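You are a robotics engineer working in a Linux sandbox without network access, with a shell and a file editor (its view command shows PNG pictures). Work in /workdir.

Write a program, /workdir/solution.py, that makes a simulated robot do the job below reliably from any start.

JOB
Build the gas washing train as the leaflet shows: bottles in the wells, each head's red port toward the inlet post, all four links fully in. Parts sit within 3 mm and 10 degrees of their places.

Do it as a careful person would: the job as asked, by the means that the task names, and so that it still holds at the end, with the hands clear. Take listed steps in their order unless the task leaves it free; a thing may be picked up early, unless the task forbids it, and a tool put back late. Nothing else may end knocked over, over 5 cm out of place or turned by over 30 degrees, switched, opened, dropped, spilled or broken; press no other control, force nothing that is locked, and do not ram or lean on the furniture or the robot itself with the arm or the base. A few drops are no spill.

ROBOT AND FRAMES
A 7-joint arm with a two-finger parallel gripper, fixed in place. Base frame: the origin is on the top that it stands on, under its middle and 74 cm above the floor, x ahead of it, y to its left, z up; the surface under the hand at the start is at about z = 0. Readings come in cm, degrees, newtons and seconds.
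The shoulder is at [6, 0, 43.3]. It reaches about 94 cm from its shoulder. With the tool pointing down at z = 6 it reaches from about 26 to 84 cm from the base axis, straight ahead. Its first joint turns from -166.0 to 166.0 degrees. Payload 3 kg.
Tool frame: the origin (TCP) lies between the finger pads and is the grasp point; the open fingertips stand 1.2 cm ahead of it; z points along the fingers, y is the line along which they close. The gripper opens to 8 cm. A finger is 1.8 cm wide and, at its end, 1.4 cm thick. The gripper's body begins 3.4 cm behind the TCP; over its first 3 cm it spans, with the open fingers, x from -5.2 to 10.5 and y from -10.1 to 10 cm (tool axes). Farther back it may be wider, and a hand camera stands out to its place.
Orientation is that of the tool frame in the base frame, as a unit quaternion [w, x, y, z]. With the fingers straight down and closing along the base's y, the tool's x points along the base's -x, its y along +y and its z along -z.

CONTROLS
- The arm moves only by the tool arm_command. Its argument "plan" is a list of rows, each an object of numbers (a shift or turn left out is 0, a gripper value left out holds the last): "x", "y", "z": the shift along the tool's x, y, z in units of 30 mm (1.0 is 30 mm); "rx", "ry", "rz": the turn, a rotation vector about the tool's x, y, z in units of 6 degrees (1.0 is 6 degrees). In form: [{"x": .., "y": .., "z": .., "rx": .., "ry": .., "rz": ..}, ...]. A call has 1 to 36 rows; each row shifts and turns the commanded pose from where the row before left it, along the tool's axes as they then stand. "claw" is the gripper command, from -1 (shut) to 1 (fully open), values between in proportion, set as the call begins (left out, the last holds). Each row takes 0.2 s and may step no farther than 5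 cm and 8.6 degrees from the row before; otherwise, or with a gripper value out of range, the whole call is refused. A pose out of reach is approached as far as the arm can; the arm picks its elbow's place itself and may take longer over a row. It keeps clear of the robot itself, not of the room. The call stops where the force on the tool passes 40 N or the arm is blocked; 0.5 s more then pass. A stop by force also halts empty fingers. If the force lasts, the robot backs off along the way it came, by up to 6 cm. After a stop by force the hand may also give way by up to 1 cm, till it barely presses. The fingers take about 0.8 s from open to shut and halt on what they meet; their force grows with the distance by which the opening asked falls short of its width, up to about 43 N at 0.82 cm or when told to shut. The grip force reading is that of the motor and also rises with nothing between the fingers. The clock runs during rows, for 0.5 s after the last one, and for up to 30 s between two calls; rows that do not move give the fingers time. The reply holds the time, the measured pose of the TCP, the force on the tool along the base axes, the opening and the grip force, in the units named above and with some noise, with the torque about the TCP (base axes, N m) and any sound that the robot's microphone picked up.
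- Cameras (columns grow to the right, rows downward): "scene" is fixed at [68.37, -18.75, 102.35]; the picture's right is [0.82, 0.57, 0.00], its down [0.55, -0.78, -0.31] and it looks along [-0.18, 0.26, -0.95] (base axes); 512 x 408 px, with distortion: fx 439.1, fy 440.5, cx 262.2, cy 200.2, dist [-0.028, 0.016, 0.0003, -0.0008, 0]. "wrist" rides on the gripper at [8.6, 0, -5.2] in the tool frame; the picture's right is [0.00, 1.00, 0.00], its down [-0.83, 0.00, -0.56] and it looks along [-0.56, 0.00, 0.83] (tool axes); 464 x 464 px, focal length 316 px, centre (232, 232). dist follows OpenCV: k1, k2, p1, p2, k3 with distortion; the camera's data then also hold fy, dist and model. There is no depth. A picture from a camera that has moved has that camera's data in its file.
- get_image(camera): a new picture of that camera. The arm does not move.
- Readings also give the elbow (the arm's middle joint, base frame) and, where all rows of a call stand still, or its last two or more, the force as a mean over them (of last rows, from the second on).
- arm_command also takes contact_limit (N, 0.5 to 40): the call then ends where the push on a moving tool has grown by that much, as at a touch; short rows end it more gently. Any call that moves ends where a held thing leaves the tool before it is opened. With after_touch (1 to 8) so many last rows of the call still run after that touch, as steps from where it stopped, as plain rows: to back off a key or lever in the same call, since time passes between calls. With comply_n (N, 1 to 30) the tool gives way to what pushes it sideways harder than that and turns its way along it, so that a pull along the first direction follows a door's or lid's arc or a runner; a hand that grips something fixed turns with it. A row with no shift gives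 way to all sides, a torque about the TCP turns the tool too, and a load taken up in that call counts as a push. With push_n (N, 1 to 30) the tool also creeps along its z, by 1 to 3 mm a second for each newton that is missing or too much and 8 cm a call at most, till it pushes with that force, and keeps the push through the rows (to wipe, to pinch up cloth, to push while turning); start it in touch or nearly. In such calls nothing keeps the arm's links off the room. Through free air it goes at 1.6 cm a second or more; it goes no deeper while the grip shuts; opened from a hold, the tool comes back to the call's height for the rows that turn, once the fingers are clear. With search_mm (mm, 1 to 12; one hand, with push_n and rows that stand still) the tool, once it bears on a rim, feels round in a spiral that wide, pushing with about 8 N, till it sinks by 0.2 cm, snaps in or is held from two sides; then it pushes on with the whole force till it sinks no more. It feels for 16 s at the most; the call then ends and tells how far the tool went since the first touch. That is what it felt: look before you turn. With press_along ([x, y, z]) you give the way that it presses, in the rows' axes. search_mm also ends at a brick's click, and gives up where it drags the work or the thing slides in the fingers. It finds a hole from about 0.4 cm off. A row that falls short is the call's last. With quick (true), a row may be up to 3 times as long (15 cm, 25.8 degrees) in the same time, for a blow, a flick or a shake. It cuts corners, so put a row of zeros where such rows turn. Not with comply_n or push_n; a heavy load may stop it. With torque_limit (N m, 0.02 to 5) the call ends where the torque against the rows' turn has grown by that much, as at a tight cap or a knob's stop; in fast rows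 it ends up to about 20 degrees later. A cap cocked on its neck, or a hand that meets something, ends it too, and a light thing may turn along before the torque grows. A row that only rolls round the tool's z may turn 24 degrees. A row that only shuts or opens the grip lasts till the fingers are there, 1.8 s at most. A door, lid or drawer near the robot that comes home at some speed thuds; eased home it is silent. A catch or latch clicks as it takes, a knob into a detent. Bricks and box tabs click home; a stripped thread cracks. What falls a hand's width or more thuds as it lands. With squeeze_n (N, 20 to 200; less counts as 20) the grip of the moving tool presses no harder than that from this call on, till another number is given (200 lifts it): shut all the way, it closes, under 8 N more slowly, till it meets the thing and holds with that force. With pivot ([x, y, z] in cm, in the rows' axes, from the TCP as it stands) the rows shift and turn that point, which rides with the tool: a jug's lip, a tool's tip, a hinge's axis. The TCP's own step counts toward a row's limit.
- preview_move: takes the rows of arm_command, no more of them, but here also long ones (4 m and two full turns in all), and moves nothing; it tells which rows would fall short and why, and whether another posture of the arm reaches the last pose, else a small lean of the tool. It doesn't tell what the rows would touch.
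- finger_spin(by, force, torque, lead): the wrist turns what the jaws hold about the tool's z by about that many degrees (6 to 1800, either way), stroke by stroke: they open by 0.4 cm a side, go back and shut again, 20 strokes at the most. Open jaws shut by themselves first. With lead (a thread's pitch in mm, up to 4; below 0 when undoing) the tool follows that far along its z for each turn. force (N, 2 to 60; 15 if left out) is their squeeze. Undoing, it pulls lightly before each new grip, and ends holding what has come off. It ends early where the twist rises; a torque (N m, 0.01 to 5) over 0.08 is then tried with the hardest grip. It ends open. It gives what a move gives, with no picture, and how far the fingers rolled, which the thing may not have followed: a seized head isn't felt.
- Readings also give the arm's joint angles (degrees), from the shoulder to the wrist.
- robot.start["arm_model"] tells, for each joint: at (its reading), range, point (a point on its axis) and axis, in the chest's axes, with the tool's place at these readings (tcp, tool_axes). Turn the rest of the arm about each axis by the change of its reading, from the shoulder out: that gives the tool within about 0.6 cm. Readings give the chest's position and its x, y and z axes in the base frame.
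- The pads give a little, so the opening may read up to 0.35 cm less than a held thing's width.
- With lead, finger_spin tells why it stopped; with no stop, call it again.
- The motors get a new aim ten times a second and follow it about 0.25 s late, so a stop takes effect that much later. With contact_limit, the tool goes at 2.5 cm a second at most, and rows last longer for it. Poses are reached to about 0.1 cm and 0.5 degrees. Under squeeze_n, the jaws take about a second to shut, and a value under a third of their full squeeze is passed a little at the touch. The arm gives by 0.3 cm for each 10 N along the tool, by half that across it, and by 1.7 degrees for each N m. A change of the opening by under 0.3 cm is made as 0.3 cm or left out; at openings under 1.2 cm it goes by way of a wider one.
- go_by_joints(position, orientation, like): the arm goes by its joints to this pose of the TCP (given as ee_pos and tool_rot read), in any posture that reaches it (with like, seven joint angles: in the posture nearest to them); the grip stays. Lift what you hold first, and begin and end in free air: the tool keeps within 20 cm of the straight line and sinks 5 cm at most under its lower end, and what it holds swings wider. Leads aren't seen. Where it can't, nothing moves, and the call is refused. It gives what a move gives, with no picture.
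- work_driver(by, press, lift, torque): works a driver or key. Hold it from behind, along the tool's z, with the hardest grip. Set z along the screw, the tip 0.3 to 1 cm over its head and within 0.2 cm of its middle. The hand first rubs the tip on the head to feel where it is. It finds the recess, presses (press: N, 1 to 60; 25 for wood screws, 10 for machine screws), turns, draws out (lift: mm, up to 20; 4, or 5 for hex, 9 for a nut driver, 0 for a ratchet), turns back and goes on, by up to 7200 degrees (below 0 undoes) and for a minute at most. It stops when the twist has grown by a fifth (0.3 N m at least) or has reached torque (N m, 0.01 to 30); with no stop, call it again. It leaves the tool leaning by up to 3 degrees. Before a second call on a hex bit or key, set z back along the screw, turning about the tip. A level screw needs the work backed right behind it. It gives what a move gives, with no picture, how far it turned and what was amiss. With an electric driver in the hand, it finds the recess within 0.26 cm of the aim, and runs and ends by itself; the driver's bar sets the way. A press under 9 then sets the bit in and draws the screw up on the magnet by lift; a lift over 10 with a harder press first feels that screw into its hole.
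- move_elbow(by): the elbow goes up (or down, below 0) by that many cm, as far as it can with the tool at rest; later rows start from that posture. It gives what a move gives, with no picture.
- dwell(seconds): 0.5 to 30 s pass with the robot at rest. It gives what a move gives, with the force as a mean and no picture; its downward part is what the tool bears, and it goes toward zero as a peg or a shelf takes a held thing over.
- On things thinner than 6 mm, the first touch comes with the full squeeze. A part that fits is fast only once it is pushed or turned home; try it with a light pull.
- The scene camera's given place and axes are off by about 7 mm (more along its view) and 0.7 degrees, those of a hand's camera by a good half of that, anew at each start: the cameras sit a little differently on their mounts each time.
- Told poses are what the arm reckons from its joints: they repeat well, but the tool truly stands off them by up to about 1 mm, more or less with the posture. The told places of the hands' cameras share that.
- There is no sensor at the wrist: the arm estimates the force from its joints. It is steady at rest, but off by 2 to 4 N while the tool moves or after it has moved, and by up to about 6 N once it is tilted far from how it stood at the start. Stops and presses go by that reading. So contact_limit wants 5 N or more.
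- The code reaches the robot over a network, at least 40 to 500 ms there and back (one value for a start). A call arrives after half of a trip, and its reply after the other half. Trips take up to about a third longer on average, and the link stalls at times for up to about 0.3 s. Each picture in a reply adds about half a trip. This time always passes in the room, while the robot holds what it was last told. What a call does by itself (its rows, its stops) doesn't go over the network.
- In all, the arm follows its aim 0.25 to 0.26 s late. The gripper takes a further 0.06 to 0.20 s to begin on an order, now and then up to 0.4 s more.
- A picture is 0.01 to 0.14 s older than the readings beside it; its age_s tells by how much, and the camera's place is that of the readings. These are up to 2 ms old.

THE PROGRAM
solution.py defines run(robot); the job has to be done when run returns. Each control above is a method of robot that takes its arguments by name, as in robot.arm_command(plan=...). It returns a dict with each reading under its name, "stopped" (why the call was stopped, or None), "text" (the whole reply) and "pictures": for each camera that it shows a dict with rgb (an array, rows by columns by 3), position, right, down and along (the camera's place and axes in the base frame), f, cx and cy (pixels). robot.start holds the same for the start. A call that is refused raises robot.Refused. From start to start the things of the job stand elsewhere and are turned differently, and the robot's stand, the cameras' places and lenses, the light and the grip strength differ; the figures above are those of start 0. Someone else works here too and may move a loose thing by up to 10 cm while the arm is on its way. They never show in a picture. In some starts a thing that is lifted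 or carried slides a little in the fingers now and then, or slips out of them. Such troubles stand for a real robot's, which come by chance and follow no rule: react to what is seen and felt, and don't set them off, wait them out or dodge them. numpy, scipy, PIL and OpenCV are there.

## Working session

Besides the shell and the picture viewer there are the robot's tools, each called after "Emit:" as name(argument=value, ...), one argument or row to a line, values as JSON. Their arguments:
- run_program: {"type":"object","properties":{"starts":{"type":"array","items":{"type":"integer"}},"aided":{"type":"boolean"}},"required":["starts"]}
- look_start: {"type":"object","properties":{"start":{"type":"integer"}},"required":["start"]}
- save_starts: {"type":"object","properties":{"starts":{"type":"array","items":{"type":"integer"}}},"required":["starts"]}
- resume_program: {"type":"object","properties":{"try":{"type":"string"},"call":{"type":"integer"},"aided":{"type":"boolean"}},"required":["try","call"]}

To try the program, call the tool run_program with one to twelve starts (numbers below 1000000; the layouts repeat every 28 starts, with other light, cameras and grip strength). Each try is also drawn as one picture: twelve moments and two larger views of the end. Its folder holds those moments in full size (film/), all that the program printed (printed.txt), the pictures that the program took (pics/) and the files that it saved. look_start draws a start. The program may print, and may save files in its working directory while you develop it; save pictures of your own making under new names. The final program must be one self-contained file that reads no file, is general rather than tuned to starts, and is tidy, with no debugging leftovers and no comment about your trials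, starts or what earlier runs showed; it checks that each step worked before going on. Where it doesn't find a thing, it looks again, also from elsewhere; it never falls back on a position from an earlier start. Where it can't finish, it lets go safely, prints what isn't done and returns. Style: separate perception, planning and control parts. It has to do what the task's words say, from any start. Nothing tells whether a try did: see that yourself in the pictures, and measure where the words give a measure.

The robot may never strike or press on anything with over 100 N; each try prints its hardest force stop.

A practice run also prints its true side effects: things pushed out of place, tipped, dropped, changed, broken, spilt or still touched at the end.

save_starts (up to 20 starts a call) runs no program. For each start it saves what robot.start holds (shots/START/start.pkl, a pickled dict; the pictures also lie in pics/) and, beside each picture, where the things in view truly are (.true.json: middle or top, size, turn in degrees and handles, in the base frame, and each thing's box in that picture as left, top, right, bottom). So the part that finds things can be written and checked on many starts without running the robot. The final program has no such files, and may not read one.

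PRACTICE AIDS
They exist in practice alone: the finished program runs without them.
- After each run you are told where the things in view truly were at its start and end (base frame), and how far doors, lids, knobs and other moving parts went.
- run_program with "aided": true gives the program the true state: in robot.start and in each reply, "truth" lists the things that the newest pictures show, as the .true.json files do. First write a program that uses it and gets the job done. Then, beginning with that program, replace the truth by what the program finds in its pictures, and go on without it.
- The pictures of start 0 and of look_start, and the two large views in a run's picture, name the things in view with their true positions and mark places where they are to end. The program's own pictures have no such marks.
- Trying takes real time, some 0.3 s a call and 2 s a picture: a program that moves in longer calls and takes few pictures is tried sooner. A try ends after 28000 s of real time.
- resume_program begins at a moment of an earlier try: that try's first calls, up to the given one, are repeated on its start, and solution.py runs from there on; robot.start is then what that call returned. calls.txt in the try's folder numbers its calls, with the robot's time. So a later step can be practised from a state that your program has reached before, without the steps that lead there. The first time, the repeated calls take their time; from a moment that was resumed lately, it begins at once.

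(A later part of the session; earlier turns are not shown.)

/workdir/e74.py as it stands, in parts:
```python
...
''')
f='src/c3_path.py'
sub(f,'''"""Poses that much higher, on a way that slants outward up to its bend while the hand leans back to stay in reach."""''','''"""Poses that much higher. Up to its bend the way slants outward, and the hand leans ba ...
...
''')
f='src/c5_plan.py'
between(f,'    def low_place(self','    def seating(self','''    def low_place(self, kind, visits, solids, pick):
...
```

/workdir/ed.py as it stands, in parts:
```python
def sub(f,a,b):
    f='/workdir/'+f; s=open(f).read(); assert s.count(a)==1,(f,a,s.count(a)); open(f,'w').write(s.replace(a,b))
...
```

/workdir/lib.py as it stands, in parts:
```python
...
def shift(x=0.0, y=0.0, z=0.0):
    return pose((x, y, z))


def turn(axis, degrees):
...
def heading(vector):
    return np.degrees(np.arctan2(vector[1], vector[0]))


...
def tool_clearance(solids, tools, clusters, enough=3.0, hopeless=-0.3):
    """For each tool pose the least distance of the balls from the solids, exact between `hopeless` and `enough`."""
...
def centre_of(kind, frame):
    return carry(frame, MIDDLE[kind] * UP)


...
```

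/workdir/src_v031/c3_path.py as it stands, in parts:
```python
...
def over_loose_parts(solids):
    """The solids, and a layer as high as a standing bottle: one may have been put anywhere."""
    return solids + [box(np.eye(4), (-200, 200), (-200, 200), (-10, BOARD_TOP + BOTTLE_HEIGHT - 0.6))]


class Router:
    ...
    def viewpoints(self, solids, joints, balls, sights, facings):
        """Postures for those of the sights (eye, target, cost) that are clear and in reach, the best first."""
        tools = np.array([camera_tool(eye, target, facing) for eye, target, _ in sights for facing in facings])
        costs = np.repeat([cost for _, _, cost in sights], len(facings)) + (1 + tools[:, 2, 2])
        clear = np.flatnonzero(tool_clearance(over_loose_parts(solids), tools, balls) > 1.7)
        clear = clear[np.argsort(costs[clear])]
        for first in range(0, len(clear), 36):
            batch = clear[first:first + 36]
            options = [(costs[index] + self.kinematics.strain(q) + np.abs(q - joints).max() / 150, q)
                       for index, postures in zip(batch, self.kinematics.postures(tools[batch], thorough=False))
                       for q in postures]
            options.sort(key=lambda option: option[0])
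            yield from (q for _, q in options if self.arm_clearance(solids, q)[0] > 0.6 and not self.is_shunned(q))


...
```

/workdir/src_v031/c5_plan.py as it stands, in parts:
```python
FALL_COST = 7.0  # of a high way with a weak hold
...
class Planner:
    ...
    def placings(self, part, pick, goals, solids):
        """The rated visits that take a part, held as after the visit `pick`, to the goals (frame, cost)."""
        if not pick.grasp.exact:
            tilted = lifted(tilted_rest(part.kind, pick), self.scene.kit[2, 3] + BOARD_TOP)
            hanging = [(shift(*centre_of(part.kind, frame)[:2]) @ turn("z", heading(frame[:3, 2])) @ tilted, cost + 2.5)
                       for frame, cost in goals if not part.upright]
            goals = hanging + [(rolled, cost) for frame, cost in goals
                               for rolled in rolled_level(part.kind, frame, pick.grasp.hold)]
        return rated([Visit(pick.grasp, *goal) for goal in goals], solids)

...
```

```bash
cd /workdir && cat src/a1_model.py src/c2_world.py; cat src/d2_look.py
```

```text
"""Builds the gas washing train: bottles into the wells, heads onto the bottles, links into the ports.

Lengths are in cm, angles in degrees, poses are 4 x 4 matrices in the base frame.
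The file has four parts: the model of the kit, perception, planning and control.
"""
import copy
import functools
import itertools
from dataclasses import dataclass, replace

import cv2
import numpy as np
from scipy.ndimage import correlate1d, map_coordinates
from scipy.optimize import least_squares
from scipy.spatial.transform import Rotation

# ======================================================================================
# Model: frames and the dimensions of the kit
# ======================================================================================

UP = np.array([0.0, 0.0, 1.0])
STAGES = ("bottle", "head", "link")

# Kit frame: on the table under the second well, x along the wells away from the inlet post.
BOARD_TOP, BOARD_MIDDLE, BOARD_HALF, TABLE_EDGE_Y = 1.0, (0.0, -3.0), (31.0, 14.5), -24.0
BLOCK_TOP, BLOCK_HALF = 5.2, (13.6, 3.3)
POST_X, WELL_X, WELL_FLOOR, WELL_RADIUS = -11.2, (-5.6, 0.0, 5.6, 11.2), 2.2, 1.73
TRAIN_TOP, PORT_OFFSET, PORT_DEPTH = 12.8, 0.9, 1.2
STRIP_Y, STRIP_TOP, STRIP_HALF = -12.5, 2.15, (14.2, 1.1)
STRIP_HOLES, STRIP_HOLE_RADIUS = (-12.7, -8.9, -5.5, -1.7, 1.7, 5.5, 8.9, 12.7), 0.35
RACK_X, RACK_Y, RACK_TOP, RACK_HALF = 23.5, (-12.3, -6.1, 0.1, 6.3), 9.4, (2.3, 12.2)

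# Bottle frame: in the middle of its foot, z toward the mouth.
BOTTLE_RADIUS, BOTTLE_HEIGHT, BAND_RADIUS, BAND_Z, BAND_WIDTH = 1.6, 8.6, 1.62, 7.65, 0.6
# Head frame: in the middle of its top face, z up, the red port toward -x.
HEAD_RADIUS, HEAD_HEIGHT, HEAD_LENGTH, RED_RADIUS, PORT_RADIUS = 1.7, 2.0, 9.0, 0.73, 0.45
PLUG_RADIUS, PLUG_END, TUBE_RADIUS = 1.3, 3.3, 0.25
# Link frame: midway between the tips of its legs, x along the bridge, z toward the blue grip.
LEG_X, LEG_RADIUS, LEG_LENGTH = 1.9, 0.3, 2.9
GRIP_Z, GRIP_HALF, GRIP_ROUNDING = 3.6, np.array([1.06, 0.64, 0.89]), 0.16

# The leaflet leans backward. Its frame: in the middle of its lower edge, y toward its back.
LEAFLET_WIDTH, LEAFLET_LENGTH, LEAFLET_SLOPE, LEAFLET_HEIGHT = 42.0, 29.7, 62.0, 26.5
LEAFLET_PRINTS = ((-15.9, 10.25), (-14.2, 9.65), (-12.5, 8.95), (-10.85, 8.35), (-8.15, 13.6), (-3.15, 11.9),
                  (-1.0, 11.0), (1.15, 10.2), (3.3, 9.4), (10.2, 6.85), (12.6, 6.85), (15.0, 6.85), (17.4, 6.85))


def unit(v):
    v = np.asarray(v, float)
    return v / np.maximum(np.linalg.norm(v, axis=-1, keepdims=True), 1e-9)


def pose(position=(0, 0, 0), axes=None):
    result = np.eye(4)
    result[:3, 3] = position
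    if axes is not None:
        result[:3, :3] = axes
    return result


def shift(x=0.0, y=0.0, z=0.0):
    return pose((x, y, z))


def turn(axis, degrees):
    i, j = {"x": (1, 2), "y": (2, 0), "z": (0, 1)}[axis]
    result = np.eye(4)
    result[i, i] = result[j, j] = np.cos(np.radians(degrees))
    result[j, i] = np.sin(np.radians(degrees))
    result[i, j] = -result[j, i]
    return result


def nudge(six):
    """The pose for a shift and a rotation vector."""
    return pose(six[:3], cv2.Rodrigues(np.radians(np.asarray(six[3:6], float)))[0])


def spin_of(frame):
    """A pose's rotation vector."""
    return Rotation.from_matrix(frame[:3, :3]).as_rotvec(degrees=True)


def inverse(frame):
    return pose(-frame[:3, :3].T @ frame[:3, 3], frame[:3, :3].T)


def carry(frame, points):
    """Points of a frame, expressed in its parent."""
    return np.asarray(points, float) @ frame[:3, :3].T + frame[:3, 3]


def moved(frames, vectors):
    result = np.array(frames)
    result[..., :3, 3] += vectors
    return result


def frame_along(position, z):
    """A frame with the given z axis and a level y axis."""
    z = unit(z)
    y = np.cross(UP, z)
    y = unit(y) if np.linalg.norm(y) > 1e-4 else np.array([0.0, 1.0, 0.0])
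    return pose(position, np.c_[np.cross(y, z), y, z])


def angle_between(a, b):
    return np.degrees(np.arccos(np.clip(unit(a) @ unit(b), -1, 1)))


def pose_gap(a, b):
    """Distance and angle between two poses."""
    cosine = (np.trace(a[:3, :3].T @ b[:3, :3]) - 1) / 2
    return np.linalg.norm(a[:3, 3] - b[:3, 3]), np.degrees(np.arccos(np.clip(cosine, -1, 1)))


def heading(vector):
    return np.degrees(np.arctan2(vector[1], vector[0]))


def circle(radius, count=32, centre=(0, 0, 0)):
    angles = np.linspace(0, 2 * np.pi, count, endpoint=False)
    return np.c_[radius * np.cos(angles), radius * np.sin(angles), np.zeros(count)] + centre


@dataclass(eq=False)
class Part:
    kind: str
    pose: np.ndarray
    level: bool = False  # it is known to stand or lie on something level
    seated: bool = False
    moves: int = 0

    @property
    def mark(self):
        """The middle of its coloured feature."""
        return carry(self.pose, [0, 0, {"bottle": BAND_Z, "head": 0.0, "link": GRIP_Z}[self.kind]])

    @property
    def tilt(self):
        return angle_between(self.pose[:3, 2], UP)

    @property
    def upright(self):
        return self.tilt < 20


class Trouble(Exception):
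    """A step did not work out; the scene has to be looked at again."""




def finger_balls(side, opening):
    """Clusters (centres, radius) of balls in the tool frame that cover a finger with a small margin."""
    here, inner = np.eye(4), side * opening / 2
    pad = box(here, span(0, 0.9), (inner, inner + side * 1.4), (-0.6, 1.2))
    knuckle = box(here, span(0, 1.0), (inner + side * 0.9, inner + side * 2.0), (-1.5, -0.9))
    root = box(here, span(0, 1.05), (inner + side * 0.9, inner + side * 2.6), (-3.4, -2.0))
    return [(pad.surface(0.6), 0.05), (np.r_[knuckle.surface(1.1), root.surface(1.1)], 0.15)]


def body_balls():
    """The same for the gripper's body, its camera and the wrist's flange."""
    here, clusters = np.eye(4), []
    for y in (-6.35, 0, 6.35):
        clusters += [(box(here, span(0, 1.3), span(y, 3.15), (-5.5, -4.1)).surface(1.3), 0.95),
                     (box(here, span(0, 1.5), span(y, 2.75), (-9.5, -7.3)).surface(1.9), 1.5)]
    camera = shift(9.35, 0, -6.45) @ turn("y", -34)
    return clusters + [(box(camera, span(0, 1.3), span(0, 1.3), span(0, 1.15)).surface(1.3), 0.25),
                       (np.linspace((3.5, 0, -8.8), (7.5, 0, -7.2), 4), 0.9),
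                       (box(here, (-5.05, -3.0), span(0, 1.5), (-7.0, -4.3)).surface(1.0), 0.25),
                       (box(here, (-5.05, -3.0), span(0, 1.5), (-8.1, -7.6)).surface(0.55), 0.25),
                       (box(here, span(0, 1.8), span(0, 8.0), (-12.6, -12.5)).surface(2.0), 2.2),
                       (np.linspace((0, 0, -14), (0, 0, -26), 5), 5.2)]


BODY_BALLS, FINGER_BALLS = body_balls(), {side: finger_balls(side, 0) for side in (-1, 1)}


def hand_balls(opening):
    return finger_balls(-1, opening) + finger_balls(1, opening) + BODY_BALLS


def load_balls(kind, in_hand):
    """A cluster of balls in the tool frame that covers a part held at the pose in_hand."""
    return [(np.concatenate([solid.surface(0.9) for solid in part_solids(kind, in_hand)]), 0.1)]


def tool_clearance(solids, tools, clusters, enough=3.0, hopeless=-0.3):
    """For each tool pose the least distance of the balls from the solids, exact between `hopeless` and `enough`."""
    tools = np.asarray(tools).reshape(-1, 4, 4)
    spins, places = tools[:, :3, :3].transpose(0, 2, 1), tools[:, None, :3, 3]
    middles = np.array([centres.mean(0) for centres, _ in clusters])
    reaches = np.array([np.linalg.norm(centres - centres.mean(0), axis=1).max() + r for centres, r in clusters])
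    middles, result = middles @ spins + places, np.zeros(len(tools)) + enough
    for solid in solids:
        bounds = solid.distance(middles) - reaches
        for index in np.flatnonzero((bounds < result[:, None]).any(0)):
            near = np.flatnonzero((bounds[:, index] < result) & (result > hopeless))
            centres, radius = clusters[index]
            gaps = solid.distance(centres @ spins[near] + places[near]).min(1) - radius
            result[near] = np.minimum(result[near], gaps)
    return result


def hand_clearance(solids, tools, openings, enough, hopeless):
    """The same for the empty hand, with an opening for each pose."""
    for side, balls in FINGER_BALLS.items():
        slid = moved(tools, side * openings[:, None] / 2 * tools[:, :3, 1])
        enough = tool_clearance(solids, slid, balls, enough, hopeless)
    return tool_clearance(solids, tools, BODY_BALLS, enough, hopeless)

# Where the hand's camera stands and what it aims at, in the kit's frame; for some, the way the fingers face.
OVERVIEW = (((-20, -6, 43), (-28, -4, 0)), ((-4, -12, 43), (-5, -5, 0)), ((15, -10, 43), (17, -5, 0)))
CALIBRATION = (((0, -22, 25), (-2, -6, 4), 90), ((-6, -7, 27), (-7, -7, 5), 180), ((-10, -7, 27), (-8, -7, 5), 0))
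SURVEY = (((-22, -20, 40), (-27, -18, 0)), ((-24, 6, 40), (-26, 9, 0)), ((-3, 8, 40), (-3, 14, 0)),
          ((13, 2, 32), (14, 4, 3)), ((24, 11, 37), (27, 12, 0)), ((27, 0, 34), (25, 0, 0)),
          ((22, -22, 36), (27, -17, 0)))
OUTSKIRTS = tuple(((x * 0.85, min(y * 0.8, 12), 38), (x, y, 0)) for x, y in (
    (-42, -12), (-42, 12), (-25, 26), (25, 24), (40, 10), (40, -14), (14, -28), (-14, -28)))
AUDIT = (((-9, -17, 29), (-4, 0, 12)), ((3, -7, 33), (1, 0, 12)), ((14, -17, 29), (6, 0, 12)))
# The same in the base frame, for when the kit has not been found.
SEARCH = (((38, -8, 45), (45, -20, 0)), ((50, 0, 45), (72, 0, 0)), ((38, 8, 45), (45, 20, 0)))


class Lookout:
    """Takes the hand's camera round and keeps the scene up to date."""

    def __init__(self, arm, scene):
        self.arm, self.scene = arm, scene
        self.camera = HandCamera(arm.robot.start["pictures"]["wrist"], arm.pose)
        self.evidence = {}  # for each part, the views taken since it last moved
        self.studied = []  # points that close-ups were taken of
        self.alarms = []  # points where something unknown has been glimpsed before
        self.lost_near = None

    def look(self):
        return self.camera.view(self.arm.picture("wrist"), self.arm.pose[:3, 3], self.arm.width)

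    def look_from(self, sights, facings=range(0, 360, 30)):
        """A list with the view from the best of the sights (eye, target, cost); empty if none can be had."""
        solids, balls = self.scene.solids(), hand_balls(self.arm.width)
        for joints in itertools.islice(self.arm.router.viewpoints(solids, self.arm.joints, balls, sights, facings), 4):
            if self.arm.travel(solids, joints, balls):
                return [self.look()]
        return []

    def tour(self, kit, stations):
        views = []
        for eye, target, *facing in stations:
            eye, target = carry(kit, eye), carry(kit, target)
            outward = unit(eye * [1, 1, 0])
            sights = [(eye + a * outward + b * UP, target, (abs(a) + b) / 8) for a, b in (
                (0, 0), (-6, 0), (6, 0), (0, 5), (-13, 0))]
            facings = [heading(kit[:3, 0]) + f + d for f in facing for d in (0, -30, 30)] or range(0, 360, 30)
            views += self.look_from(sights, facings)
        return views

    def close_ups(self, point):
        """Views of a point from three sides."""
        views, screens = [], self.scene.screens()
        self.studied.append(point)
        for bearing in heading(point) + np.array([180, 60, -60]):
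            eyes = [(point + distance * (turn("z", bearing + aside) @ turn("y", slant))[:3, 2],
                     abs(aside) / 50 + abs(slant - 35) / 25 + (distance - 21) / 6)
                    for aside in (0, -40, 40) for slant in (35, 18) for distance in (21, 27)]
            views += self.look_from([(eye, point, cost + 3 * any(s.hides(eye, point) for s in screens))
                                     for eye, cost in eyes])
        return views

    def find_bench(self):
        """Finds the kit, the error of the camera's mount and the leaflet. Returns the views taken."""
        scene, views = self.scene, []
        for bearing in (0, 45, -45, 0):
            score, kit = find_kit(views + [View(self.arm.picture("scene"))])
            if score > 0.3:
                scene.kit = kit
                views = self.tour(kit, OVERVIEW)
                score, kit = find_kit(views)
            if score > 0.3:
                scene.kit = kit
                views += self.tour(kit, CALIBRATION + SURVEY)
                scene.kit, self.camera.error = calibrate(views, kit)
                if scene.kit is not None:
                    scene.leaflet = find_leaflet(views, scene.kit)
                    return views
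            scene.kit = None
            views = self.tour(turn("z", bearing), SEARCH)
        raise Trouble("the kit was not found")

    def forget(self, part):
        self.scene.parts.remove(part)
        self.evidence.pop(part, None)
        self.lost_near = part.mark

    def register(self, views):
        """Adds the parts that the views show to the scene. Returns them and the blue spots left unexplained."""
        scene = self.scene
        for part in scene.parts[:]:
            if part not in self.evidence or self.evidence[part] is not views:
                if sum(is_gone(part, view, scene.screens()) for view in views) > 1:
                    self.forget(part)
        sites = [site for site in scene.head_sites()
                 if all(np.linalg.norm(head.mark - site[:3, 3]) > 2 for head in scene.of_kind("head"))]
        heads = [find_head(views, site, scene.screens()) for site in sites if "head" in scene.missing()]
        found = [Part("head", frame, level=True) for frame in heads if frame is not None]
        scene.parts += found
        blue, spots = find_blue_parts(views, scene)
        for part in blue:
            settle(part, views, scene)
        scene.parts += blue
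        for part in found + blue:
            part.seated, self.evidence[part] = scene.seat_of(part) is not None, views
        return found + blue, spots

    def is_news(self, point):
        return self.scene.is_near(point) and all(np.linalg.norm(point - seen) > 3.5 for seen in self.studied)

    def take_stock(self, views, stations):
        """Looks on until all parts are known. Parts that lie, and unclear spots, get close-ups."""
        scene, stations = self.scene, list(stations)
        while True:
            found, spots = self.register(views)
            lying = [part for part in found if not part.upright and self.is_news(part.mark)]
            leads = [point for point in (spot.at_height(2.5) for spot in spots) if self.is_news(point)]
            if lying:
                for part in lying:
                    self.forget(part)
                    views += self.close_ups(part.mark)
            elif not scene.missing():
                break
            elif leads and len(self.studied) < 6:
                views += self.close_ups(leads[0])
            elif stations:
                views += self.tour(scene.kit, stations[:3])
                del stations[:3]
            else:
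                break
        self.studied, scene.suspects = [], []

    def stations(self):
        """The places to look from, starting with those nearest to where something has last changed."""
        stations = OVERVIEW + SURVEY + AUDIT[::2]
        if self.lost_near is not None:
            lost = carry(inverse(self.scene.kit), self.lost_near)
            stations = sorted(stations, key=lambda station: np.linalg.norm((station[1] - lost)[:2]))
        return [*stations, *OUTSKIRTS]

    def survey(self):
        """Brings the scene up to date after something has changed."""
        stations = self.stations()
        self.take_stock(self.tour(self.scene.kit, stations[:3]), stations[3:])

    def find_anew(self, part):
        """Finds out how a forgotten part lies, from about where it is thought to be."""
        known = list(self.scene.parts)
        self.take_stock(self.close_ups(part.mark), self.stations())
        for found in self.scene.of_kind(part.kind):
            if found not in known:
                found.moves = part.moves

    def check_surroundings(self, view, point):
        """Raises Trouble if the view shows that something has been moved near the point."""
        scene = self.scene
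        for part in scene.parts:
            if not part.seated and is_gone(part, view, scene.solids(without=[part])):
                self.forget(part)
                raise Trouble(f"a {part.kind} is no longer where it was")
        for spot in strange_spots(view, scene):
            places = spot.at_height(np.array([2.5, BOARD_TOP + BAND_Z]))
            near = np.linalg.norm((places - point)[:, :2], axis=1).min() < 13 and scene.is_near(places[0])
            if near and all(np.linalg.norm(places[0] - alarm) > 4 for alarm in self.alarms):
                self.lost_near = places[0]
                self.alarms.append(places[0])
                raise Trouble("something unknown is in the way")

    def confirm(self, part, view):
        """Refines a part's pose with a new view, if it is in sight. Raises Trouble if the part isn't there."""
        screens = self.scene.screens(without=[part])
        if not in_sight(part, view, screens):
            return
        frame = find_again(part, view, screens)
        if frame is None or np.linalg.norm(Part(part.kind, frame).mark - part.mark) > 0.6:
            self.forget(part)
            raise Trouble(f"a {part.kind} is not where it should be")
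        if part.level:
            part.pose = frame
        else:
            self.evidence[part] = self.evidence[part] + [view]
            part.pose = fit_part(part.kind, self.evidence[part], part.pose, screens, FREE, (0.25, 0.12))[0]

    def find_seat(self, move, view):
        """The pose that a part has to end in, from where the view shows the well, the bottle or the ports."""
        scene, kind, frame = self.scene, move.part.kind, move.place.frame
        screens = scene.screens(without=[move.part])
        index = scene.seat_of(Part(kind, frame))
        if kind == "bottle":
            rim = moved(frame, (BLOCK_TOP - WELL_FLOOR) * UP)[:3, 3]
            seen = locate_well([view], rim, screens)
            return frame if seen is None or np.linalg.norm(seen - rim) > 0.3 else moved(frame, seen - rim)
        if kind == "head":
            bottle = scene.seated_at("bottle", index)
            self.confirm(bottle, view)
            return moved(frame, (bottle.pose[:3, 3] - frame[:3, 3]) * [1, 1, 0])
        ports = []
        for place, red in ((index - 1, False), (index, True)):
            top = scene.seated_at("head", place).pose if place >= 0 else scene.kit @ shift(POST_X, 0, TRAIN_TOP)
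            port = carry(top, (-PORT_OFFSET if red else PORT_OFFSET, 0, 0))
            seen = locate_port([view], port, red, screens)
            ports.append(port if seen is None or np.linalg.norm(seen - port) > 0.35 else seen)
        line = (ports[1] - ports[0]) * np.sign((ports[1] - ports[0]) @ frame[:3, 0])
        return shift(*np.mean(ports, 0)[:2], frame[2, 3]) @ turn("z", heading(line))

    def audit(self):
        """Looks at the finished train; forgets the parts that aren't in their seats."""
        views = self.tour(self.scene.kit, AUDIT)
        for part in self.scene.parts[:]:
            frame, (mark, _) = fit_part(part.kind, views, part.pose, self.scene.screens(without=[part]), SNUG)
            seen = Part(part.kind, frame)
            if mark < 0.3 or self.scene.seat_of(seen) is None or abs(seen.mark[2] - part.mark[2]) > 0.25:
                self.forget(part)
```

```bash
cd /workdir && python3 - <<'E'
from ed import *
sub('src/c5_plan.py','''            hanging = [(shift(*centre_of(part.kind, frame)[:2]) @ turn("z", heading(frame[:3, 2])) @ tilted, cost + 2.5)
                       for frame, cost in goals if not part.upright]
''','''            more = 2.5 + 2 * FALL_COST * (part.tilt > 150)  # one that is upside down would stay so
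            hanging = [(shift(*centre_of(part.kind, goal)[:2]) @ turn("z", heading(goal[:3, 2])) @ tilted, cost + more)
                       for goal, cost in goals if not part.upright]
''')
sub('src/c3_path.py','''        clear = np.flatnonzero(tool_clearance(over_loose_parts(solids), tools, balls) > 1.7)
''','''        costs += 3 * (np.linalg.norm(tools[:, :2, 3], axis=1) < 25)  # there the hand comes too near the robot
        clear = np.flatnonzero(tool_clearance(over_loose_parts(solids), tools, balls) > 1.7)
''')
E
python3 build.py dev.py; awk 'length>120' lib.py | head; export OMP_NUM_THREADS=1; (python3 t20.py 031_start279:14 031_start279:15 > /tmp/a.txt 2>&1 &); python3 t20.py 031_start279:16 031_start279:17; sleep 20; cat /tmp/a.txt
```

```text
031_start279:16 link [-27.4 -11.    5.6] t178 [-29.8 -14.5   1.6] t90 pinch w4.4 lean 61/27 c 5.0 7.1 [-75.  22. -20. 163. 102.  69.  -1.] [ -29.   19.  -37.  160.  138.   29. -154.] 17s
031_start279:17 link [-27.4  -7.7   5.5] t179 [-29.8 -14.5   1.6] t90 pinch w0.6 lean 58/32 c 5.1 7.4 [-72.  19. -16. 160.  89.  63.   3.] [ -36.   16.  -33.  165.  144.   35. -164.] 19s
031_start279:14 link [-19.2  14.2   4.6] t178 [-27.5  -8.7   1.6] t90 pinch w4.4 lean 38/50 c 6.1 11.9 [ -95.   37.   52.  142.   -0.   40. -133.] [-39.  20.  -5. 159. -88.  48.  -2.] 33s
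```

```bash
cd /workdir && cp -r src src_v032 && cat t55.py | head -40
```

```text
import glob,re,numpy as np,collections
C=collections.defaultdict(lambda:[0,0,0]); S=collections.defaultdict(lambda:[0,0,0]); sl=[]; nrun=[0,0]
for f in sorted(glob.glob('runs/02[01678]_*/dev.txt')):
    L=open(f).read().split('\n'); rows=[]
    for l in L:
        m=re.search(r'MOVE \d+ (\w+) \(([^)]*)\) (SEAT|PARK) \([^)]*\) *(PINCH)? *w([\d.]+)',l)
        if m:
            t=float(m.group(2).split()[3][1:]); rows.append([(m.group(1),'up' if t<20 else 'lying',m.group(4) or 'exact',m.group(5)),0,0])
        elif rows and 'not in the fingers' in l: rows[-1][2]=1
        elif rows and 'held v' in l and 'NONE' not in l:
            d=np.array(re.search(r' d \[([^\]]*)\]',l).group(1).split(),float)
            if np.linalg.norm(d)>0.22: rows[-1][1]+=1; sl.append((rows[-1][0],d.tolist()))
    slippery=sum(r[1]+r[2] for r in rows)>=2; nrun[slippery]+=1
    for k,a,b in rows:
        for D in (C,)+((S,) if slippery else ()): D[k][0]+=1; D[k][1]+=a; D[k][2]+=b
print(nrun)
for k in sorted(C): print(k,'n/slides/outs',C[k],'in slippery runs',S[k])
print([s for s in sl if s[0][1]=='lying']); print(np.round(np.percentile([np.linalg.norm(s[1]) for s in sl],[5,25,50,75,95,100]),2))
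```

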